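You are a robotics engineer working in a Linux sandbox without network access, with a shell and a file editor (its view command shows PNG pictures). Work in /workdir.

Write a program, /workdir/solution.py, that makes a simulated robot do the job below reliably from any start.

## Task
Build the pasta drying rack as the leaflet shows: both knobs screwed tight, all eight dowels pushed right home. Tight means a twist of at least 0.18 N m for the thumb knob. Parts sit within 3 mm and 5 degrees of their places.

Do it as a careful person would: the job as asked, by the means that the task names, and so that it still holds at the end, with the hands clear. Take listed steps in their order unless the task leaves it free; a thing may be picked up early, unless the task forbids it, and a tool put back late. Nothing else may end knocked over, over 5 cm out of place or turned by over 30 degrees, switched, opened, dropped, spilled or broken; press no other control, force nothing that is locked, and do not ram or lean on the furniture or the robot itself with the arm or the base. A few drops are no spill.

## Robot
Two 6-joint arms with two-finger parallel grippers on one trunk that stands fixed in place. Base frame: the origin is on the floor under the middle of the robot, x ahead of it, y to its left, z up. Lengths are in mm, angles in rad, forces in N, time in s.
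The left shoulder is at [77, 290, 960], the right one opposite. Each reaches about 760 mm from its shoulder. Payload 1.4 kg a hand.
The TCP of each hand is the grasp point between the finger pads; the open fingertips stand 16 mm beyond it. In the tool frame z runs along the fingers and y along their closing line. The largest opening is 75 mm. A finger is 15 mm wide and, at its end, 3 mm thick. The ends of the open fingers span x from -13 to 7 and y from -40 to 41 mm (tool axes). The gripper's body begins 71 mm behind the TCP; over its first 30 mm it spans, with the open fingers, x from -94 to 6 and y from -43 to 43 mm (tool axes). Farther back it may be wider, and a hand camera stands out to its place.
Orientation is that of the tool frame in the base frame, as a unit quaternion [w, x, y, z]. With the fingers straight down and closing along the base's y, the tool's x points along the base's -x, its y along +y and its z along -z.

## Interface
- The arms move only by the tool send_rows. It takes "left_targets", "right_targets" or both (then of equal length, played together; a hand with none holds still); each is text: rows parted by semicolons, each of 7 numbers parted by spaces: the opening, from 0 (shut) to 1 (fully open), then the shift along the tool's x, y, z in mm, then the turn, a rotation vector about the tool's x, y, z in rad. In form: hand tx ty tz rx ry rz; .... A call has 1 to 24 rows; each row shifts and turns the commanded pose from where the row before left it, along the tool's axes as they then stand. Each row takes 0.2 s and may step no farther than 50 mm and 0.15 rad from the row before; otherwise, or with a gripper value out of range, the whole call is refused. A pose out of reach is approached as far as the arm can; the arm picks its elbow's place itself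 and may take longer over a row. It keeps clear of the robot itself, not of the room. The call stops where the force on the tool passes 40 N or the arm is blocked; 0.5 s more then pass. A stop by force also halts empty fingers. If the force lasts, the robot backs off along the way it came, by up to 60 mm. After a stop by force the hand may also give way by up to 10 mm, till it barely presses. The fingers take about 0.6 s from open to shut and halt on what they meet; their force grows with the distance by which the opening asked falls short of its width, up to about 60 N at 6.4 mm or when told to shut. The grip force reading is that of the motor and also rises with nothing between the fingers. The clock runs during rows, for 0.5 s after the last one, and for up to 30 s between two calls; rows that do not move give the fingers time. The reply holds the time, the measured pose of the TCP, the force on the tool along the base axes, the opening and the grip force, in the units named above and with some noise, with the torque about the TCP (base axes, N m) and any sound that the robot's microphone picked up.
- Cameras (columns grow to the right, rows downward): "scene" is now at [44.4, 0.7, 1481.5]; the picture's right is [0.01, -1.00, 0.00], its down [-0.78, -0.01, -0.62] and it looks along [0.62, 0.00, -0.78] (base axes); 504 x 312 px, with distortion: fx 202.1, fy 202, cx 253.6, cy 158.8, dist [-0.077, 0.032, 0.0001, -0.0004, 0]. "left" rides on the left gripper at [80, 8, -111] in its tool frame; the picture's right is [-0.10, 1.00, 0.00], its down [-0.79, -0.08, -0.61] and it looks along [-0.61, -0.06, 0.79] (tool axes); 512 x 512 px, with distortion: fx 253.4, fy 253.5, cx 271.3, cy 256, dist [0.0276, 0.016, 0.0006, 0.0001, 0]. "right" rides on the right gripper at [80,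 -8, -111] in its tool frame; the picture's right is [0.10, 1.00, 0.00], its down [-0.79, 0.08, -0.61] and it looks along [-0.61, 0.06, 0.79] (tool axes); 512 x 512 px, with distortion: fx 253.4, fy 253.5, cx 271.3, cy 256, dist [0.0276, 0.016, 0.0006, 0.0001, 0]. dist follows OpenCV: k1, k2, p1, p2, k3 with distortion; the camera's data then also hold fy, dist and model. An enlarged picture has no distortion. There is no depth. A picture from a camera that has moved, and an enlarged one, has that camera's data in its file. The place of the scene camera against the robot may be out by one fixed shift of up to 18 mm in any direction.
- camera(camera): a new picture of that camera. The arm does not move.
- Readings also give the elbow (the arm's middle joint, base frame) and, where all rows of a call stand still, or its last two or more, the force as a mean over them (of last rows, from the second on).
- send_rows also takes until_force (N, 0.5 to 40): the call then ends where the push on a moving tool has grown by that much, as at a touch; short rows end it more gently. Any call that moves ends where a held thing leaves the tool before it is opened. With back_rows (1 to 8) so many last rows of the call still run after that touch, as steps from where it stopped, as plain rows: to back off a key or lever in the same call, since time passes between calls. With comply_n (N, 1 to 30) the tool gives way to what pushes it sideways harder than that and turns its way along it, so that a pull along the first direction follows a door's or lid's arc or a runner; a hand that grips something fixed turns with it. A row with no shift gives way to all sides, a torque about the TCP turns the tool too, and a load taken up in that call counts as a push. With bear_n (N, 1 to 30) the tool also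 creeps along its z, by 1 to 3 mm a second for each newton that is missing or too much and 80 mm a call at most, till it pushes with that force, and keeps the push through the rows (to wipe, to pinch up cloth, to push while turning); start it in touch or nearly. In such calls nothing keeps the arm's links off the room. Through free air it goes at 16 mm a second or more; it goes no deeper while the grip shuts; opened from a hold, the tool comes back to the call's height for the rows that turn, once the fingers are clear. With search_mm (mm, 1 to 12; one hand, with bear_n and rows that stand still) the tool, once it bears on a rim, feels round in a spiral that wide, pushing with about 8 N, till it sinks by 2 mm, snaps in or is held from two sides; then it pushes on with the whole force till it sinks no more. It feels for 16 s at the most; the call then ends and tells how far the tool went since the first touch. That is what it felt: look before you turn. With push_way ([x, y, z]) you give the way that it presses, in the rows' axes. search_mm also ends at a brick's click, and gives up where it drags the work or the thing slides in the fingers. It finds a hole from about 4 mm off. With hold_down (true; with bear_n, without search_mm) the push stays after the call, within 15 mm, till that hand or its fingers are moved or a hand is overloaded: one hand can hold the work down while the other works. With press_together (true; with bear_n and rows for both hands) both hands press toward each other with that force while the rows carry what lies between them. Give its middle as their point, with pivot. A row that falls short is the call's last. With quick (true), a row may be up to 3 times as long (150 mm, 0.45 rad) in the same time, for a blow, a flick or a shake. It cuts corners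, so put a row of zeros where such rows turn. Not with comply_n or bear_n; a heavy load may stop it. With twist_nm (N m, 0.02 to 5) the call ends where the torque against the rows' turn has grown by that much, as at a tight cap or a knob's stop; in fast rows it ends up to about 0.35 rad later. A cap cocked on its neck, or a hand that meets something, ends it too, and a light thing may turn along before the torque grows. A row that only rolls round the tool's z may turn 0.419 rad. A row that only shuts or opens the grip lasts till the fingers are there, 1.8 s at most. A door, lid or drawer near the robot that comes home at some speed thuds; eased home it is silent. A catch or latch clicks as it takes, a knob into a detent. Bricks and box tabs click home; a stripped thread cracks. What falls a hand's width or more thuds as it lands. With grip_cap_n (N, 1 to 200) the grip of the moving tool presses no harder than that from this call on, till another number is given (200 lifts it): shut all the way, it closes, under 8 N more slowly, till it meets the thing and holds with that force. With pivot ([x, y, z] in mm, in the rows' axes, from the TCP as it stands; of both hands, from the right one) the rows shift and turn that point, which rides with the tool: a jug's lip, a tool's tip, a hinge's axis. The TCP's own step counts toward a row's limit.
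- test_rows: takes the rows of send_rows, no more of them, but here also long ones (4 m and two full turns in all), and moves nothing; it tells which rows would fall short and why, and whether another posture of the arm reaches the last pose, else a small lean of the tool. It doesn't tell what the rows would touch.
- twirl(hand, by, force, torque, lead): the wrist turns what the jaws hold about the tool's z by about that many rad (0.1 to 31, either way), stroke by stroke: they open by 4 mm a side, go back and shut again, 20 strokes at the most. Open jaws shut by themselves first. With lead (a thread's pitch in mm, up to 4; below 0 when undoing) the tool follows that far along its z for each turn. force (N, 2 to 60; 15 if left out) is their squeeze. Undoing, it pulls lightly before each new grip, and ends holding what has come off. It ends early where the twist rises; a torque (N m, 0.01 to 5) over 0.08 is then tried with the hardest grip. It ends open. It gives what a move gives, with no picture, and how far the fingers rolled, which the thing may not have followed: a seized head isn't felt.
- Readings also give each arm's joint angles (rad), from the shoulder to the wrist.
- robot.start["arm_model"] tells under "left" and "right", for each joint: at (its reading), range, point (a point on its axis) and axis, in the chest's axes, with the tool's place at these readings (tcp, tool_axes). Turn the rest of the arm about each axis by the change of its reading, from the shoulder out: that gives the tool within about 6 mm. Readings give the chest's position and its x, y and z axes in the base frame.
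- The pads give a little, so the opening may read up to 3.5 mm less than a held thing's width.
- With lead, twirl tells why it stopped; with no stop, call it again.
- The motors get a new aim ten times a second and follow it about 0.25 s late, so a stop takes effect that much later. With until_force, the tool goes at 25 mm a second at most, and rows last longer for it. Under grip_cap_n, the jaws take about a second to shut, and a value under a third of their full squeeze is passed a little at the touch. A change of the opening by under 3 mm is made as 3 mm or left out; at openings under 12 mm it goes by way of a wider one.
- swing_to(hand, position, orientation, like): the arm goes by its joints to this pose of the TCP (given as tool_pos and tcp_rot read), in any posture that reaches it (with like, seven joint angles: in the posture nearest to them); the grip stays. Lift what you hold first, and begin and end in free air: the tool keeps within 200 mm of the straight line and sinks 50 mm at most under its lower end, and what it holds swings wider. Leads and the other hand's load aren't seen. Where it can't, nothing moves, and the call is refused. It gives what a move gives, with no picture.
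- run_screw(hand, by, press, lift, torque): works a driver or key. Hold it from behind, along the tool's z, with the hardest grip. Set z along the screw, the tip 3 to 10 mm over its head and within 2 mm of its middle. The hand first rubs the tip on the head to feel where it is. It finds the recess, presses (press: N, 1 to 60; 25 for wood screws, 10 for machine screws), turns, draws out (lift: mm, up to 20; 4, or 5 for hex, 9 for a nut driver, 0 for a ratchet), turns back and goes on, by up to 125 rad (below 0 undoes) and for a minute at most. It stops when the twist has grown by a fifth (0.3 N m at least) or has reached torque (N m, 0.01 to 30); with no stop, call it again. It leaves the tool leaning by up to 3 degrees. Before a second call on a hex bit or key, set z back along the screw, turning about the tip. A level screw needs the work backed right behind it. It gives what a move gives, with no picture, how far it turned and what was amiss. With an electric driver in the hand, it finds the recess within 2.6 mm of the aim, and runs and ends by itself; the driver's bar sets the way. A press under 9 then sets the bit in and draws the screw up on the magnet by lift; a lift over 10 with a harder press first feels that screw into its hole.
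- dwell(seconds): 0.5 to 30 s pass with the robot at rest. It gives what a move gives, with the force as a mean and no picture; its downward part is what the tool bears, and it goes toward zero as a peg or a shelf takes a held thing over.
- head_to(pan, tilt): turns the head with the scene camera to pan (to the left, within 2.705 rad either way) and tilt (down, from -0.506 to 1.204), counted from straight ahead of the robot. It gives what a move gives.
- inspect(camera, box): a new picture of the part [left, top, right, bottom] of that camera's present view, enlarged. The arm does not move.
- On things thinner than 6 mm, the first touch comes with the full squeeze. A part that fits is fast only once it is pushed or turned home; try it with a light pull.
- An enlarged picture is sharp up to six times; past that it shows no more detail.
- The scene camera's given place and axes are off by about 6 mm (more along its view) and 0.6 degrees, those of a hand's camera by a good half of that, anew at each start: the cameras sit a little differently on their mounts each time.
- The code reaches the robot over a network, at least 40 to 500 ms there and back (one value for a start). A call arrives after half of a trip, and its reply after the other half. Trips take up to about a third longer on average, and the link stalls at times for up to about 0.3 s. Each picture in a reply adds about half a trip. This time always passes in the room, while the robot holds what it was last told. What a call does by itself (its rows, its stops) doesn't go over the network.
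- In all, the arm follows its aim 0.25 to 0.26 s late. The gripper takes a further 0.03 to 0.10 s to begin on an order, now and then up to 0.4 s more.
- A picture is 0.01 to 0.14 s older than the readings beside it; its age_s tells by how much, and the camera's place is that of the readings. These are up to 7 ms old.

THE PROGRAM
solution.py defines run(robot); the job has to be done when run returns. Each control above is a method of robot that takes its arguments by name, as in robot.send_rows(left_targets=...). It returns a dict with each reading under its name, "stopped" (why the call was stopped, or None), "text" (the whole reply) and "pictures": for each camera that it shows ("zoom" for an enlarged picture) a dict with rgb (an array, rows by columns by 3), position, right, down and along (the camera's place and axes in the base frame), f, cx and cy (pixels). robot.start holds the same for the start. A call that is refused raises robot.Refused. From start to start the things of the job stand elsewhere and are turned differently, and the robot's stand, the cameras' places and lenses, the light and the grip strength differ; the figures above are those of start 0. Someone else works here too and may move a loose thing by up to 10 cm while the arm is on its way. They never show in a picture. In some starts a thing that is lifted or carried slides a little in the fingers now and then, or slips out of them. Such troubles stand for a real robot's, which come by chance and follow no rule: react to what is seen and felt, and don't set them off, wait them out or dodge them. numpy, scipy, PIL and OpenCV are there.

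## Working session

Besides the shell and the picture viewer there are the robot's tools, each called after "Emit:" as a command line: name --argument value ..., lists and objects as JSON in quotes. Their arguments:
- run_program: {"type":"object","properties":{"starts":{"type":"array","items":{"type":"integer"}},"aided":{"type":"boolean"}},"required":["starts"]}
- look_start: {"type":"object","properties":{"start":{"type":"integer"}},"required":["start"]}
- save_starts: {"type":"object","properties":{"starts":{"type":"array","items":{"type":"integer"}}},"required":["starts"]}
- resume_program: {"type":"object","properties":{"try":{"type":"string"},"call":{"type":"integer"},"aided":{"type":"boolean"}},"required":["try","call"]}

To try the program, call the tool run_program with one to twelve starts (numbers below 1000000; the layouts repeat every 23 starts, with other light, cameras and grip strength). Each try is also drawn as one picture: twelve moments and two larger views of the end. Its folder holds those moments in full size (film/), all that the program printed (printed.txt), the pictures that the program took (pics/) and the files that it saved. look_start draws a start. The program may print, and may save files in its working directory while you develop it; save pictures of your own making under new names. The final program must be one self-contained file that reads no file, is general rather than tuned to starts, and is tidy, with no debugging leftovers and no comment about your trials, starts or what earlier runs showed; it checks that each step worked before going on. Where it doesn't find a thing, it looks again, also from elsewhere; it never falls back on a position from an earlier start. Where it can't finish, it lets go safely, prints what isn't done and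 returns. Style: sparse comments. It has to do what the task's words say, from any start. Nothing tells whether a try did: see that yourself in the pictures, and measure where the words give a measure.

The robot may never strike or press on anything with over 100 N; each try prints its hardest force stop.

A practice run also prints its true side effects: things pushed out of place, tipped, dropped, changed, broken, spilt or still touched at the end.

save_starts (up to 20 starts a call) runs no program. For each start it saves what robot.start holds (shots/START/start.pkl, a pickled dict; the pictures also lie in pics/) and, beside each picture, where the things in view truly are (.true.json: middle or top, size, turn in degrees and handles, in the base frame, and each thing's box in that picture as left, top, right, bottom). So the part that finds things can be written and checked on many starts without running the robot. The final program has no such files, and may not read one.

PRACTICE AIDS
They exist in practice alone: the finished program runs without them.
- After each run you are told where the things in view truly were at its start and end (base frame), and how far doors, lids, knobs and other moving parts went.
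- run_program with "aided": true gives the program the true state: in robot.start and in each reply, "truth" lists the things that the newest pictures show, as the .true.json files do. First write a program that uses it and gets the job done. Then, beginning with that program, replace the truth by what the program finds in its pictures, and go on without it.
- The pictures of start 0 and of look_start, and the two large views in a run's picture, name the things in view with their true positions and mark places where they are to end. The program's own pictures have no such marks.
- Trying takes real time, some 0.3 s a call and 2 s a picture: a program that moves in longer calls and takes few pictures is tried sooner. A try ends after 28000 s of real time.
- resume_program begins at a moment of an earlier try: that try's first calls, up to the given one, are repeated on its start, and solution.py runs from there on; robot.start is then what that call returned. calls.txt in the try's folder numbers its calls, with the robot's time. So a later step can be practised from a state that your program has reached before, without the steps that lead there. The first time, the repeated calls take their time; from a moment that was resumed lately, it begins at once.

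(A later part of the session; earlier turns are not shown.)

```bash
cd /workdir; cat dev/show.py; python3 dev/show.py 057_start247 198 201 207; cat src/e_fit.py
```

```text
import sys,glob,cv2
from mont import montage
run=sorted(glob.glob("/workdir/runs/%s*"%sys.argv[1]))[0]
fs=[]
for a in sys.argv[2:]:
    if a.startswith('p'): fs+=sorted(glob.glob(run+'/pics/%03d_*.png'%int(a[1:])))
    elif '_' in a: n,i=a.split('_'); fs+=glob.glob(run+'/ov/%03d_%s.jpg'%(int(n),i))
    else: fs+=sorted(glob.glob(run+'/ov/%03d_*.jpg'%int(a)))
print([f.split('/')[-1] for f in fs])
montage([cv2.imread(f)[:,:,::-1] for f in fs],'m.png',3 if len(fs)!=4 else 2)
['198_0.jpg', '198_1.jpg', '201_0.jpg', '201_1.jpg', '207_0.jpg', '207_1.jpg', '207_2.jpg']
from d_model import *

SAMPLE_PX = 7.0


def borne_out(samples, miss):
    return np.clip((samples["strength"] - 0.1) / 0.2, 0, 1) * (np.abs(miss) < 0.8 + 1.3 * samples["sigma"])


def agreement(report):
    """The share of all outlines in a fit's report that was found; 0 if too little was in view."""
    seen = sum(seen for _, seen in report.values())
    return sum(agree * seen for agree, seen in report.values()) / seen if seen > 8 else 0.0


class World:
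    """What is known of the robot and the parts, and how pictures improve it."""

    def __init__(self, start):
        self.filter = Filter()
        self.arms = {side: Arm(self.filter, start, side) for side in ("left", "right")}
        self.head = self.board = None
        self.bodies = []
        self.rng = np.random.default_rng(0)

    def add(self, name, shape, parent, local, sigmas):
        self.bodies.append(Body(self.filter, parent, local, sigmas, shape, name))
        return self.bodies[-1]

    def read(self, reply):
        for arm in self.arms.values():
            arm.read(reply)

    def occluders(self, camera, without=None):
        found = [(b.pose(), planes, -0.25) for b in self.bodies if b.known and b is not without for planes in b.shape.solids]
        for arm in self.arms.values():
            hand, rest = arm.solids()
            own = arm.camera is camera
            if arm is not without:
                found += [(X, planes, doubt if own else doubt + 2) for X, planes, doubt in hand + ([] if own else rest)]
        return found

    def hidden(self, eye, P, occluders):
        out = np.zeros(len(P), bool)
        for X, planes, grow in occluders:
            back = inv(X)
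            out |= behind(apply(back, P), apply(back, eye), planes, grow)
        return out

    def samples(self, view, bodies):
        """Visible outline samples of the bodies, with their rows in the filter."""
        camera = view.camera
        eye, C, camera_rows = camera.point(), camera.pose(), camera.jacobian()
        parts = []
        for k, body in enumerate(bodies):
            X = body.pose()
            local_eye = apply(inv(X), eye)
            near = max(min(box_distance(local_eye, np.eye(4), lo, hi) for lo, hi in body.shape.boxes), 90)
            edges = Edges(local_eye, SAMPLE_PX * near / view.f[0], -X[2, :3] * (body.parent is self.board))
            body.shape.outline(edges)
            if edges.rows:
                rows = np.vstack(edges.rows)
                rows = np.c_[apply(X, rows[:, :3]), rows[:, 3:6] @ X[:3, :3].T, rows[:, 6:9] @ X[:3, :3].T, rows[:, 9:],
                             np.full(len(rows), k), np.full(len(rows), edges.step)]
                parts.append(rows[view.shows(rows[:, :3])])
        rows = np.vstack(parts + [np.zeros((0, 13))])
        if not bodies[0].shape.exposed:
            rows = rows[~self.hidden(eye, rows[:, :3], self.occluders(camera))]
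        P = rows[:, :3]
        uv, depth = view.project(P)
        along = (view.project(P + rows[:, 3:6] * 0.1)[0] - uv) * 10
        normal = unit(along[:, ::-1] * [-1, 1])
        normal *= np.where(((view.project(P + rows[:, 6:9] * 0.1)[0] - uv) * normal).sum(1) > 0, -1, 1)[:, None]
        slope = np.stack([((view.project(P + e * 0.1)[0] - uv) * normal).sum(1) * 10 for e in np.eye(3)], 1)
        twist_rows, owner = np.c_[slope, np.cross(P, slope)], rows[:, 11].astype(int)
        H = np.zeros((len(P), len(self.filter.P)))
        for k in np.unique(owner):
            H[owner == k] = twist_rows[owner == k] @ (bodies[k].jacobian() - camera_rows)
        sigma = np.hypot(0.3, rows[:, 9] * view.f[0] / depth)
        share = np.minimum(np.linalg.norm(along, axis=1) * rows[:, 12] / SAMPLE_PX, 1)
        first = np.diff(rows[:, 10] + 1000 * owner, prepend=-1) != 0
        return {"uv": uv, "normal": normal, "H": H, "sigma": sigma, "share": share, "owner": owner, "first": first}

    def responses(self, view, bodies, s, reach):
        rise, score = np.zeros((2, len(s["uv"]), 2 * reach + 1), np.float32)
        for k in np.unique(s["owner"]):
            mine = s["owner"] == k
            rise[mine], score[mine] = view.profiles(s["uv"][mine], s["normal"][mine], reach, bodies[k].shape.colour)
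        return rise, score

    def search(self, views, bodies, root):
        """A wide search over the likeliest errors; returns the best one in units of the filter's root."""
        sets = [self.samples(view, bodies) for view in views]
        B = np.vstack([s["H"] for s in sets]) @ root
        if len(B) < 8:
            return np.zeros(len(root))
        share = np.concatenate([s["share"] for s in sets])
        _, size, axes = np.linalg.svd(B * np.sqrt(share / share.sum())[:, None], full_matrices=False)
        axes = axes[:int(np.clip((size > 0.35).sum(), 1, 12))]
        B = B @ axes.T
        typical = np.percentile(np.linalg.norm(B, axis=1), 85)
        if typical < 1.0:
            return np.zeros(len(root))
        reach = int(np.clip(3.2 * typical + 3, 6, 110))
        score = np.vstack([self.responses(view, bodies, s, reach)[1] for view, s in zip(views, sets)])
        score *= (score >= cv2.dilate(score, np.ones((1, 3)))) * share[:, None]
        keep = self.rng.permutation(len(B))[:450]
        B, score, rows = B[keep], score[keep], np.arange(len(keep))
        worth = np.clip(share.sum() / 1.5, 12, 90) / share[keep].sum()
        best, width = np.zeros((1, len(axes))), 1.3
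        for _ in range(9):
            blur = max(typical * width * 0.17, 1.0)
            offsets = np.arange(-int(2.5 * blur), int(2.5 * blur) + 1)
            field = np.zeros_like(score)
            for k in offsets[::max(1, int(blur / 4))]:
                wide = cv2.dilate(score, np.ones((1, max(1, int(blur / 4)) | 1))) if blur >= 8 else score
                np.maximum(field, np.roll(wide, k, 1) * np.float32(np.exp(-0.5 * (k / blur) ** 2)), out=field)
            field[:, [0, -1]] = 0
            step = self.rng.standard_normal((1200, len(axes))) * width * self.rng.uniform(0.3, 1.2, (1200, 1))
            step *= self.rng.random(step.shape) < 0.7
            tried = np.vstack([best, best[self.rng.integers(len(best), size=1200)] + step])
            at = np.clip(tried @ B.T + reach + 0.5, 0, 2 * reach).astype(int)
            merit = field[rows, at].sum(1) * worth - 0.3 * (tried ** 2).sum(1)
            best, width = tried[np.argsort(-merit)[:12]], max(width * 0.62, 0.7 / typical)
        return best[0] @ axes

    def matches(self, view, bodies, reach):
        """Samples with the offset of the nearest good edge and its strength."""
        s = self.samples(view, bodies)
        rise, score = self.responses(view, bodies, s, reach + 1)
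        offsets = np.arange(-reach, reach + 1)
        peak = (rise[:, 1:-1] >= rise[:, :-2]) & (rise[:, 1:-1] > rise[:, 2:])
        merit = peak * score[:, 1:-1] * np.exp(-0.5 * (offsets / np.hypot(0.45 * reach, s["sigma"])[:, None]) ** 2)
        at, rows = merit.argmax(1), np.arange(len(merit))
        a, b, c = rise[rows, at], rise[rows, at + 1], rise[rows, at + 2]
        s["offset"] = offsets[at] + np.clip(0.5 * (a - c) / np.minimum(a - 2 * b + c, -1e-6), -0.5, 0.5)
        s["strength"] = score[rows, at + 1] * (merit[rows, at] > 0)
        return s

    def solve(self, views, bodies):
        root = self.filter.root()
        total = self.search(views, bodies, root)
        self.filter.correct(root @ total)
        for reach, slack in ((5, 1.5), (4, 0.8), (3, 0.3), (3, 0.0)):
            sets = [self.matches(view, bodies, reach) for view in views]
            s = {key: np.concatenate([one[key] for one in sets]) for key in sets[0]}
            B, step = s["H"] @ root, np.zeros(len(root))
            rows, starts = np.c_[B, s["offset"]], np.flatnonzero(s["first"])
            for _ in range(3):
                miss = (s["offset"] - B @ step) / (s["sigma"] + slack)
                weight = 0.25 * s["share"] * np.clip(s["strength"] / 0.5, 0, 1) ** 2 / s["sigma"] ** 2 / (1 + (miss / 1.8) ** 2) ** 2
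                # The samples of one edge share a bias as large as their own error.
                pull = np.add.reduceat(rows * weight[:, None], starts)
                give = 1 / (np.add.reduceat(weight, starts) + 1 / s["sigma"][starts] ** 2)
                normal = (rows.T * weight) @ rows - (pull.T * give) @ pull
                A = np.eye(len(root)) + normal[:-1, :-1]
                step = np.linalg.solve(A, normal[:-1, -1] - total)
            self.filter.correct(root @ step)
            total += step
        good = borne_out(s, s["offset"] - B @ step)
        seen = np.bincount(s["owner"], s["share"], len(bodies))
        agree = np.bincount(s["owner"], s["share"] * good, len(bodies)) / np.maximum(seen, 1e-6)
        return root @ np.linalg.solve(A, root.T), dict(zip(bodies, zip(agree, seen))), np.linalg.norm(total)

    def fit(self, views, bodies=None, least=0.45):
        """Fits the model to pictures of one moment. Returns (share of outline found, samples in view) for each body."""
        bodies = [b for b in bodies or self.bodies if b.known and b.shape.colour and views]
        before, report = self.filter.snapshot(), {}
        while bodies:
            P, verdict, self.surprise = self.solve(views, bodies)
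            report.update(verdict)
            doubtful = [b for b in bodies if verdict[b][0] < least and verdict[b][1] > 3]
            if not doubtful:
                self.filter.P = P
                break
            self.filter.restore(before)
            worst = min(verdict[b][0] for b in doubtful)
            bodies = [b for b in bodies if verdict[b][1] > 0 and not (b in doubtful and verdict[b][0] < worst + 0.15)]
        return report

    def support(self, views, body, way):
        """How well the pictures bear out those edges that tell a body's place along one of its own directions, 0 to 1."""
        sets = [self.matches(view, [body], 3) for view in views]
        s = {key: np.concatenate([one[key] for one in sets]) for key in sets[0]}
        telling = s["share"] * (s["H"][:, body.index][:, :3] @ way) ** 2
        return telling @ borne_out(s, s["offset"]) / max(telling.sum(), 1e-6)

    def fit_best(self, views, bodies, changes, edge=3.0, lead=0.02, judge=None):
        """Fits after each of the changes and keeps the best outcome; a later one has to be clearly better."""
        before, best = self.filter.snapshot(), None
        for change in changes:
            self.filter.restore(before)
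            change()
            report = self.fit(views, bodies)
            merit = judge() if judge else sum((agree - 0.5) * seen for agree, seen in report.values())
            if best is None or merit > best[0] + edge + lead * abs(best[0]):
                best = merit, report, self.filter.snapshot()
        self.filter.restore(best[2])
        return best[1]
```

View /workdir/pics/m.png

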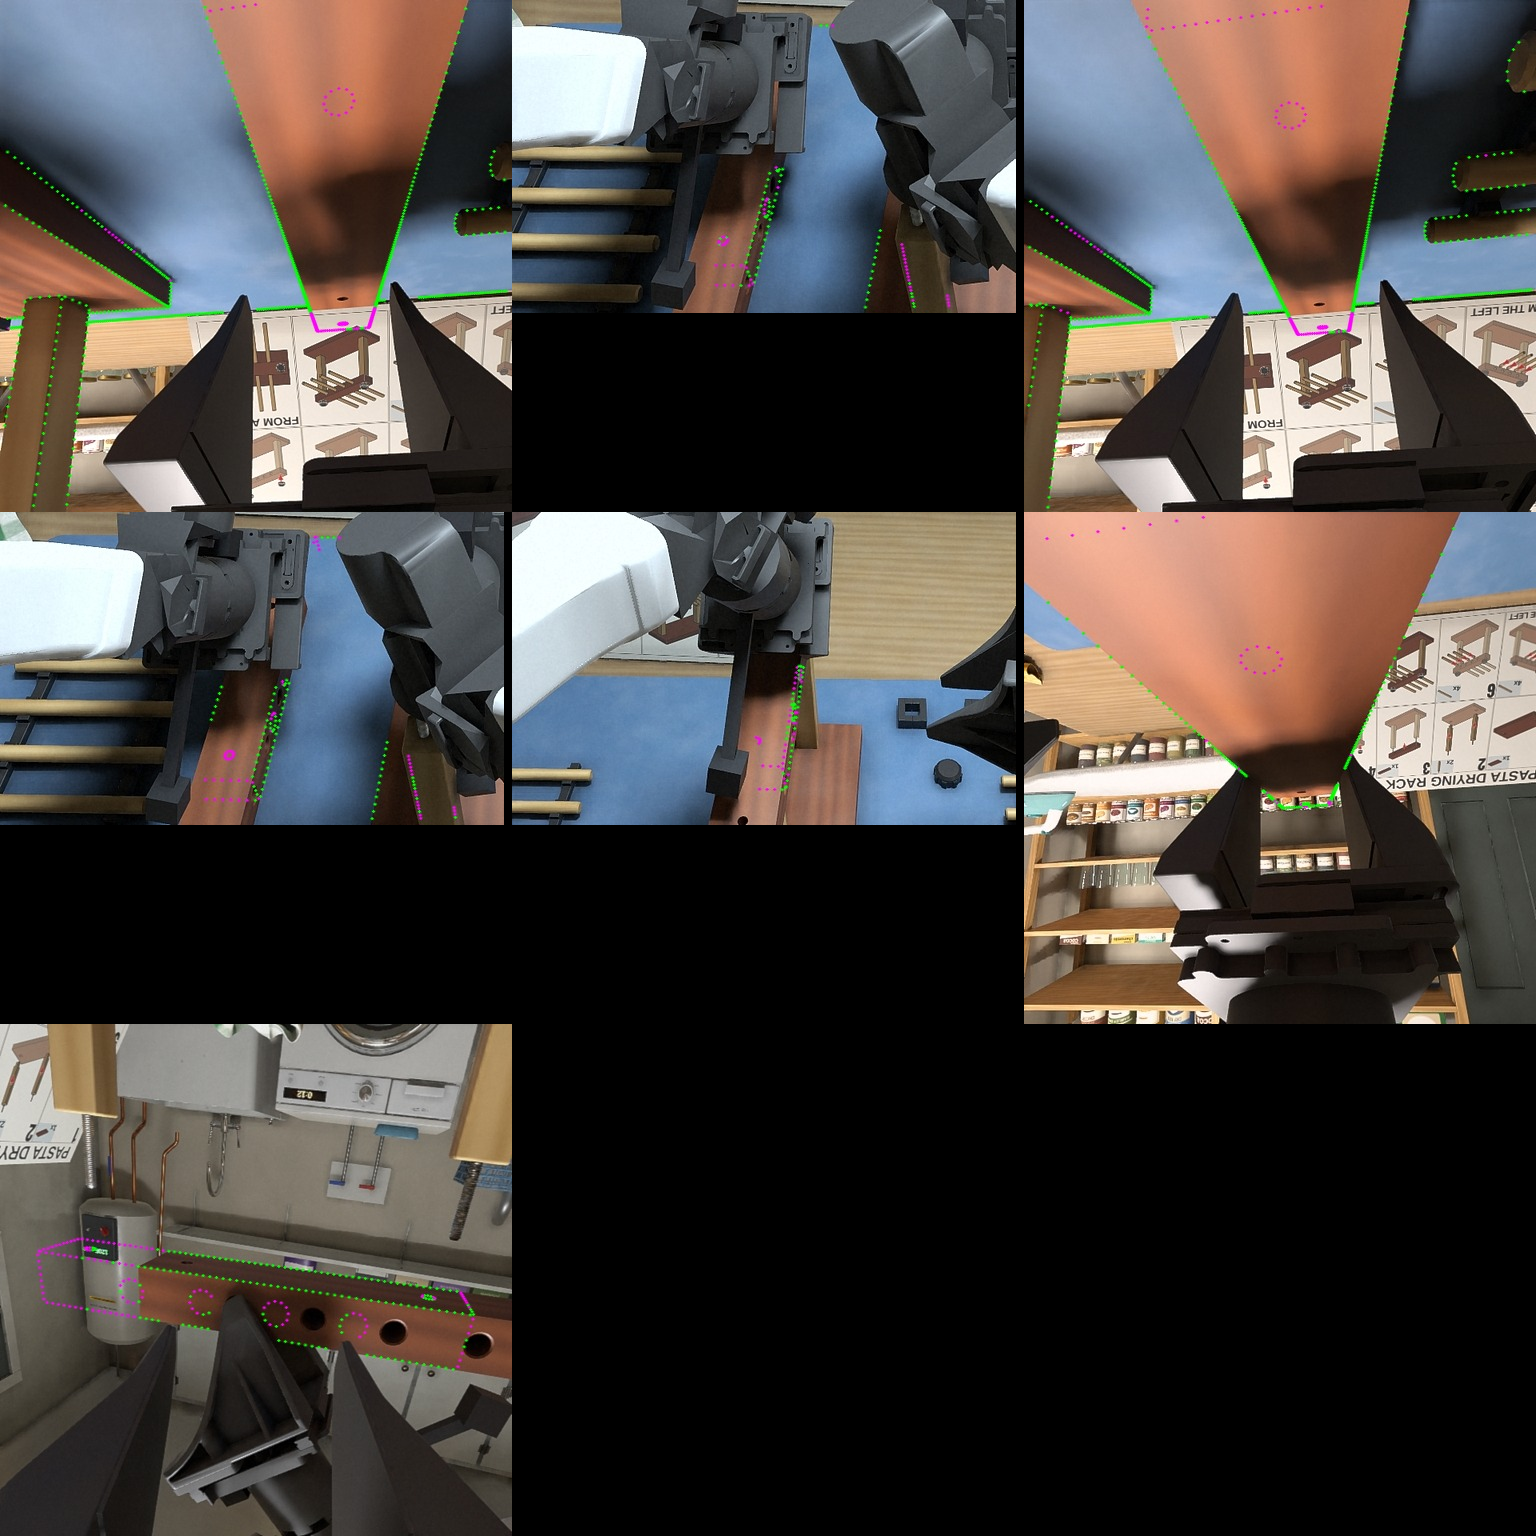

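```bash
cd /workdir/runs; grep -h "TROUBLE" 04[5-9]*/log.txt 05*/log.txt | sort | uniq -c | sort -rn; for d in 057_start230 057_start248 057_start252 057_start243 057_start236; do echo == $d; grep -n -B7 "TROUBLE" $d/log.txt | cut -c1-190; done
```

```text
      6 TROUBLE the post is not where it was
      6 TROUBLE the beam would not go in
      6 TROUBLE no post lies where a hand can bring it to its place
      6 TROUBLE no finger gets at the crooked dowel
      6 TROUBLE no dowel lies where a hand can bring it to its place
      5 TROUBLE the knob could not be taken in a way that suits its place
      3 TROUBLE the dowel would not go home
      2 TROUBLE the rack is not where it should be
      2 TROUBLE the beam slipped out of the fingers
      2 TROUBLE the beam is not where it was
      1 TROUBLE the post would not go in
      1 TROUBLE the post would not go home
      1 TROUBLE the post slipped out of the fingers
      1 TROUBLE the post is not where it should be
      1 TROUBLE the fingers missed the knob
      1 TROUBLE no clear way for the right arm
== 057_start230
430-   knob rests -0.46681387163179183 [ 1.33  3.48 -0.01]
431-  [370] F0 out 20.0 dist 5.7 aside [ 1.5  1.8 -0. ] ang [ 0.7 -0.6  0.4] trim [-0.1  0.3 -0. ] [ 0.3 -0.6 -0.1] F [-12.7  -5.6  -5.9] w 30.6
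432-  fit245 [374] s5+r4+r2+l3 t=331 (0.5s) s=2.8 be:0.32/584 po:0.22/41
433-  fit246 [374] s5+r4+r2+l3 t=331 (0.4s) s=2.7 be:0.32/583 po:0.21/41
434-  fit247 [374] s5+r4+r2+l3 t=331 (1.2s) s=0.4 be:0.23/556 po:0.55/36
435-   look dist 6.0 aside [ 1.8  2.5 -0. ] doubt 1.26 in hand [11.   0.  13.4] [   0.1 -126.8   -0.1]
436-   at look:63 < look:131 < line_up:103 < start_knob:247 < set_knob:360 call 374
437:TROUBLE the rack is not where it should be
== 057_start248
454-  fit175 [388] s5+r1+r4+l4 t=356 (0.9s) s=1.0 fo:0.94/344
455-  fit176 [388] s5+r1+r4+l4 t=356 (0.9s) s=1.0 fo:0.94/344
456-  fit177 [388] s5+r1+r4+l4 t=356 (0.6s) s=2.4 po:0.90/380
457-  fit178 [388] s5+r1+r4+l4 t=356 (0.6s) s=0.5 po:0.90/379
458-   look dist 17.9 aside [-0.   0.3  0. ] doubt 0.15 in hand [124.9  -0.1  85.7] [  -0.  -128.7   -0.1]
459-  [389] F0 out 21.9 dist 21.9 aside [-0.7  0.2 -0. ] ang [-0.1  0.1 -0.3] trim [-0.3 -0.1 -0. ] [-0.2 -0.   0.3] F [-0.8 -2.9 -2.6] w 23.0
460-   at enter:151 < set_post:226 < step:89 call 389
461:TROUBLE the post would not go in
--
582-  fit244 [480] s5+r1 t=442 (0.1s) s=0.9 fo:0.99/94
583-  fit245 [480] s5+r1 t=442 (0.1s) s=1.0 fo:0.98/95
584-  fit246 [480] s5+r1 t=442 (0.1s) s=1.0 fo:0.98/95
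585-  fit247 [480] s5+r1 t=442 (0.1s) s=1.2 po:0.99/115
586-  fit248 [480] s5+r1 t=442 (0.1s) s=0.6 po:1.00/109
587-   look dist 1.3 aside [-4.7 -1.1 -0. ] doubt 0.65 in hand [132.9   0.1 102.7] [  -0.1 -131.9    0.2]
588-   at press_home:166 < slide_foot:218 < set_post:229 < step:89 call 480
589:TROUBLE the post would not go home
== 057_start252
271-   standing out post 0.14 0.83
272-STEP set_beam [] call 213 t 202 real 374
273-   plan left beam [427.24 107.49 767.34] [-5.  0.  6.] [ 0.69  0.   -0.72] 0
274-  fit182 [216] l1+s4 t=209 (3.7s) s=1.6 bo:0.80/30 fo:0.87/206 be:0.15/174 po:0.97/45 po:0.95/73 do:1.00/13 do:1.00/19 do:1.00/4
275-  fit183 [216] l1+s4 t=209 (3.8s) s=1.6 bo:0.80/30 fo:0.86/206 be:0.21/168 po:0.97/45 po:0.95/73 do:1.00/13 do:1.00/19 do:1.00/4
276-  fit184 [216] l1+s4 t=209 (3.0s) s=1.6 bo:0.81/30 fo:0.87/206 be:0.22/176 po:0.97/45 po:0.95/73 do:1.00/13 do:1.00/19 do:1.00/4
277-   at take:247 < bring:47 < set_beam:233 < step:89 call 216
278:TROUBLE the beam is not where it was
== 057_start243
289-   standing out post 0.05 0.85
290-STEP set_beam [] call 224 t 232 real 399
291-   plan left beam [458.5  114.01 767.14] [-5.  0.  6.] [ 0.62  0.   -0.79] 0
292-  fit194 [227] l1+s4 t=239 (2.1s) s=1.5 bo:0.86/49 fo:0.91/167 be:0.20/199 po:0.96/63 po:0.88/67
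293-  fit195 [227] l1+s4 t=239 (1.4s) s=1.5 bo:0.86/49 fo:0.91/167 be:0.31/176 po:0.96/63 po:0.88/67
294-  fit196 [227] l1+s4 t=239 (0.9s) s=1.5 bo:0.86/49 fo:0.91/167 be:0.23/190 po:0.96/63 po:0.88/67
295-   at take:247 < bring:47 < set_beam:233 < step:89 call 227
296:TROUBLE the beam is not where it was
== 057_start236
302-   plan left beam [467.88 259.19 765.79] [-5.  0.  6.] [ 0.62  0.   -0.79] 0
303-  fit201 [242] l1+s4 t=227 (1.4s) s=2.8 bo:0.99/26 fo:0.87/91 be:1.00/230 po:0.95/62 po:0.60/62 do:1.00/9 do:1.00/31 do:1.00/36 do:1.00/21
304-  fit202 [242] l1+s4 t=227 (1.6s) s=2.1 bo:0.99/26 fo:0.85/92 be:1.00/230 po:0.95/62 po:0.60/61 do:0.89/9 do:1.00/31 do:0.98/36 do:1.00/21
305-  fit203 [242] l1+s4 t=227 (1.7s) s=2.1 bo:0.99/26 fo:0.84/91 be:1.00/230 po:0.95/62 po:0.57/62 do:0.89/9 do:1.00/31 do:1.00/36 do:1.00/21
306-  [251] STOPPED stopped in row 5 (left hand): the held thing left the tool; the commanded pose is now the measured one
307-  [251] TEXT left lag [ -70.  -118.5  101.7] [-2.9  6.5 -2.1] q [0.31 0.31 1.82 0.23 1.87 0.15] ["left joints allow a turn about the tool's z of: [2.269, -1.92]", 'stopped in row 5 (left
308-   at mind_grips:157 < play:147 < travel:234 < go:228 < arrive:79 call 251
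309:TROUBLE the beam slipped out of the fingers
```

```bash
cd /workdir/runs; sed -n 385,470p 057_start230/log.txt | cut -c1-190
```

```text
  fit224 [333] s5+r3+l6 t=301 (0.1s) s=0.3 kn:0.95/124
   look dist 31.7 aside [-2.1  5.2 -0. ] doubt 0.66 in hand [ 9.8 -0.  15.1] [   0.1 -128.1   -0.1]
  fit225 [337] s5+r3+r2+l4 t=301 (1.0s) s=1.3 be:0.98/488 po:1.00/27
  fit226 [337] s5+r3+r2+l4 t=301 (1.1s) s=1.2 be:0.98/488 po:1.00/27
  fit227 [337] s5+r3+r2+l4 t=301 (1.2s) s=1.2 be:0.98/488 po:1.00/27
  fit228 [337] s5+r3+r2+l4 t=301 (0.6s) s=0.1 kn:0.95/167
  fit229 [337] s5+r3+r2+l4 t=301 (0.6s) s=0.3 kn:0.90/168
   look dist 31.8 aside [-2.3  5.4 -0. ] doubt 0.49 in hand [ 9.8  0.  15.1] [   0.1 -128.    -0.1]
  fit230 [342] s5+r3+r2+l3 t=308 (0.6s) s=2.2 be:0.96/485 po:1.00/29
  fit231 [342] s5+r3+r2+l3 t=308 (0.5s) s=2.1 be:0.97/485 po:1.00/29
  fit232 [342] s5+r3+r2+l3 t=308 (0.9s) s=2.1 be:0.96/486 po:1.00/29
  fit233 [342] s5+r3+r2+l3 t=308 (0.5s) s=0.8 kn:0.93/196
  fit234 [342] s5+r3+r2+l3 t=308 (0.6s) s=1.0 kn:0.94/201
   look dist 32.0 aside [-2.6  5.2 -0. ] doubt 0.49 in hand [ 9.6 -0.  15.3] [   0.  -128.2   -0.1]
  [343] F0 out 20.0 dist 17.4 aside [-0.9  2.9 -0. ] ang [ 0.  -0.7  0. ] trim [0. 0. 0.] [0. 0. 0.] F [9.4 4.  4.2] w 30.6
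  [344] F0 out 18.0 dist 14.9 aside [-0.9  0.  -0. ] ang [ 0.1 -0.6  0. ] trim [-0.3  1.  -0. ] [ 0.  -0.3  0. ] F [3.8 2.4 1.7] w 30.6
  [345] F0 out 16.0 dist 11.6 aside [-0.9  0.7 -0. ] ang [ 0.2 -0.2  0.1] trim [-0.6  1.  -0. ] [ 0.  -0.5  0. ] F [14.   6.9  4.2] w 30.6
  [346] F0 out 14.0 dist 9.5 aside [-0.  -0.5  0. ] ang [ 0.2 -0.  -0. ] trim [-0.9  1.3 -0. ] [ 0.1 -0.5  0.1] F [4.5 1.7 1.5] w 30.6
  [347] F0 out 12.0 dist 7.4 aside [ 0.9 -0.3  0. ] ang [ 0.1  0.  -0.1] trim [-1.   1.1 -0. ] [ 0.2 -0.5  0. ] F [5.1 2.4 1.4] w 30.6
  fit235 [351] s5+r4+r2+l3 t=314 (1.1s) s=1.8 be:0.97/576 po:1.00/35
  fit236 [351] s5+r4+r2+l3 t=314 (0.8s) s=1.7 be:0.97/576 po:1.00/35
  fit237 [351] s5+r4+r2+l3 t=314 (1.2s) s=1.7 be:0.97/576 po:1.00/35
  fit238 [351] s5+r4+r2+l3 t=314 (0.5s) s=0.3 kn:0.91/213
  fit239 [351] s5+r4+r2+l3 t=314 (0.5s) s=0.5 kn:0.91/216
   look dist 6.6 aside [ 1.3 -0.9  0. ] doubt 0.52 in hand [ 9.6 -0.  15.4] [   0.  -128.2   -0.2]
  [352] F0 out 10.8 dist 6.4 aside [ 1.3 -1.3  0. ] ang [ 0.1 -0.1 -0.1] trim [-0.7  0.9 -0. ] [ 0.2 -0.5  0. ] F [2.1 1.2 0.1] w 30.6
  [353] F0 out 9.6 dist 6.3 aside [ 1.1 -0.8  0. ] ang [ 0.1 -0.1 -0.1] trim [-0.4  0.6 -0. ] [ 0.2 -0.6 -0. ] F [-0.7 -2.2 -2.5] w 30.6
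  [354] F0 out 8.4 dist 5.3 aside [ 0.3 -0.8  0. ] ang [ 0.   0.  -0.1] trim [-0.1  0.5 -0. ] [ 0.3 -0.6 -0. ] F [4.1 2.3 0.2] w 30.6
  [355] F0 out 7.2 dist 2.3 aside [ 0.5 -0.3  0. ] ang [0.  0.1 0. ] trim [-0.1  0.3 -0. ] [ 0.3 -0.6 -0.1] F [7.3 3.2 2.5] w 30.6
  [356] F0 out 5.7 dist 0.5 aside [ 0.5  0.5 -0. ] ang [0.  0.1 0. ] trim [-0.1  0.3 -0. ] [ 0.3 -0.6 -0.1] F [-8.6 -3.4 -2.6] w 30.6
  [357] F0 out 4.2 dist 1.3 aside [ 0.2  0.5 -0. ] ang [-0.   0.3  0. ] trim [-0.1  0.3 -0. ] [ 0.3 -0.6 -0.1] F [1.1 1.3 0.1] w 30.6
  [358] F0 out 2.7 dist 0.9 aside [-0.2  0.3 -0. ] ang [-0.1  0.3  0. ] trim [-0.1  0.3 -0. ] [ 0.3 -0.6 -0.1] F [3.9 2.1 1.5] w 30.6
  [359] F0 out 1.2 dist 0.2 aside [ 0.3 -0.3  0. ] ang [-0.1  0.2 -0. ] trim [-0.1  0.3 -0. ] [ 0.3 -0.6 -0.1] F [10.8  5.   4.1] w 30.6
  [360] F0 out -0.3 dist -0.2 aside [0.7 0.3 0. ] ang [-0.1  0.3  0. ] trim [-0.1  0.3 -0. ] [ 0.3 -0.6 -0.1] F [4.3 1.6 2.4] w 30.6
  [361] F0 out -1.8 dist -0.8 aside [ 1.2 -0.9  0. ] ang [-0.2  0.3 -0.1] trim [-0.1  0.3 -0. ] [ 0.3 -0.6 -0.1] F [-3.  -1.1 -0.5] w 30.6
  [362] F0 out -3.3 dist -0.4 aside [ 1.1 -0.5  0. ] ang [-0.2  0.4 -0. ] trim [-0.1  0.3 -0. ] [ 0.3 -0.6 -0.1] F [5.7 2.1 3.4] w 30.6
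  [363] F0 out -4.8 dist -0.7 aside [ 0.6 -1.1  0. ] ang [-0.4  0.5  0. ] trim [-0.1  0.3 -0. ] [ 0.3 -0.6 -0.1] F [4.1 0.8 3.7] w 30.6
  [364] F0 out -6.3 dist -0.4 aside [ 0.7 -0.4  0. ] ang [-0.6  0.8  0.1] trim [-0.1  0.3 -0. ] [ 0.3 -0.6 -0.1] F [4.  2.4 3.4] w 30.6
  [365] F0 out -7.8 dist -0.8 aside [ 0.6 -0.2  0. ] ang [-0.6  0.7  0.1] trim [-0.1  0.3 -0. ] [ 0.3 -0.6 -0.1] F [0.3 0.8 2. ] w 30.6
  fit240 [369] s5+r4+r2+l4 t=327 (1.4s) s=4.3 be:0.95/597 po:0.70/35
  fit241 [369] s5+r4+r2+l4 t=327 (1.8s) s=1.8 be:0.98/596 po:0.53/38
  fit242 [369] s5+r4+r2+l4 t=327 (1.8s) s=1.4 be:0.98/596 po:0.50/38
  fit243 [369] s5+r4+r2+l4 t=327 (0.7s) s=0.4 kn:0.84/227
  fit244 [369] s5+r4+r2+l4 t=327 (0.8s) s=0.6 kn:0.95/231
   look dist -0.5 aside [ 1.3  3.5 -0. ] doubt 1.02 in hand [11.   0.  13.4] [   0.1 -126.8   -0.1]
   knob rests -0.46681387163179183 [ 1.33  3.48 -0.01]
  [370] F0 out 20.0 dist 5.7 aside [ 1.5  1.8 -0. ] ang [ 0.7 -0.6  0.4] trim [-0.1  0.3 -0. ] [ 0.3 -0.6 -0.1] F [-12.7  -5.6  -5.9] w 30.6
  fit245 [374] s5+r4+r2+l3 t=331 (0.5s) s=2.8 be:0.32/584 po:0.22/41
  fit246 [374] s5+r4+r2+l3 t=331 (0.4s) s=2.7 be:0.32/583 po:0.21/41
  fit247 [374] s5+r4+r2+l3 t=331 (1.2s) s=0.4 be:0.23/556 po:0.55/36
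   look dist 6.0 aside [ 1.8  2.5 -0. ] doubt 1.26 in hand [11.   0.  13.4] [   0.1 -126.8   -0.1]
   at look:63 < look:131 < line_up:103 < start_knob:247 < set_knob:360 call 374
TROUBLE the rack is not where it should be
STEP recover [] call 374 t 331 real 575
  [375] F0 out 24.0 dist 11.0 aside [ 1.5  2.  -0. ] ang [ 0.8 -0.7  0.5] trim [-0.1  0.3 -0. ] [ 0.3 -0.6 -0.1] F [-11.9  -5.4  -7.4] w 30.6
  [376] F0 out 11.0 dist 0.6 aside [ 0.1  1.6 -0. ] ang [ 0.6 -0.5  0.5] trim [-0.1  0.3 -0. ] [ 0.3 -0.6 -0.1] F [6.4 2.1 1.9] w 30.6
  fit248 [389] s4 t=345 (0.4s) s=1.9 fo:0.99/114 be:1.00/103 po:1.00/45
  fit249 [389] s4 t=345 (0.5s) s=1.3 fo:0.96/114 be:0.99/104 po:0.99/45
  fit250 [390] s5 t=345 (0.2s) s=0.1 do:1.00/68
  fit251 [390] s5 t=345 (0.2s) s=0.4 do:1.00/67
  fit252 [391] s5 t=345 (0.2s) s=0.1 do:0.99/65
  fit253 [391] s5 t=345 (0.2s) s=0.4 do:0.99/65
  fit254 [392] s5 t=345 (0.1s) s=0.1 do:0.99/64
  fit255 [392] s5 t=345 (0.1s) s=0.3 do:0.99/64
  fit256 [393] s5 t=345 (0.1s) s=0.1 do:0.99/65
  fit257 [393] s5 t=345 (0.2s) s=0.4 do:0.99/65
  fit258 [394] s5 t=345 (0.1s) s=0.1 do:0.99/63
  fit259 [394] s5 t=345 (0.1s) s=0.4 do:0.92/62
  fit260 [395] s5 t=345 (0.2s) s=0.1 do:0.99/68
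  fit261 [395] s5 t=345 (0.1s) s=0.1 do:0.99/68
  fit262 [396] s5 t=345 (0.1s) s=0.0 do:0.99/65
  fit263 [396] s5 t=345 (0.1s) s=0.1 do:0.99/65
  fit264 [397] s5 t=345 (0.1s) s=0.1 do:1.00/65
  fit265 [397] s5 t=345 (0.1s) s=0.2 do:0.95/66
  fit266 [398] s5 t=345 (0.1s) s=0.0 kn:1.00/41
  fit267 [398] s5 t=345 (0.1s) s=0.0 kn:1.00/41
  fit268 [399] s5 t=345 (0.2s) s=0.9 kn:0.92/48
STEP set_knob [] call 399 t 345 real 598
   swing left 29.999999999999996 -18.0 -72.0
  fit269 [401] l3 t=352 (0.3s) s=2.3 be:0.99/212 po:1.00/19 kn:0.98/79
  fit270 [401] l3 t=352 (0.2s) s=2.2 be:0.98/212 po:1.00/19 kn:0.98/79
  fit271 [401] l3 t=352 (0.2s) s=2.2 be:0.98/212 po:1.00/19 kn:0.98/79
  fit272 [404] l2 t=355 (0.2s) s=1.3 be:0.95/215 po:1.00/20 kn:1.00/61
  fit273 [404] l2 t=355 (0.2s) s=1.0 be:0.95/215 po:1.00/20 kn:1.00/61
  fit274 [404] l2 t=355 (0.2s) s=0.9 be:0.95/215 po:1.00/20 kn:1.00/61
   stroke 0 to go 5.5 gap 5.57 trim [ 0.07  1.13 -0.41]
```

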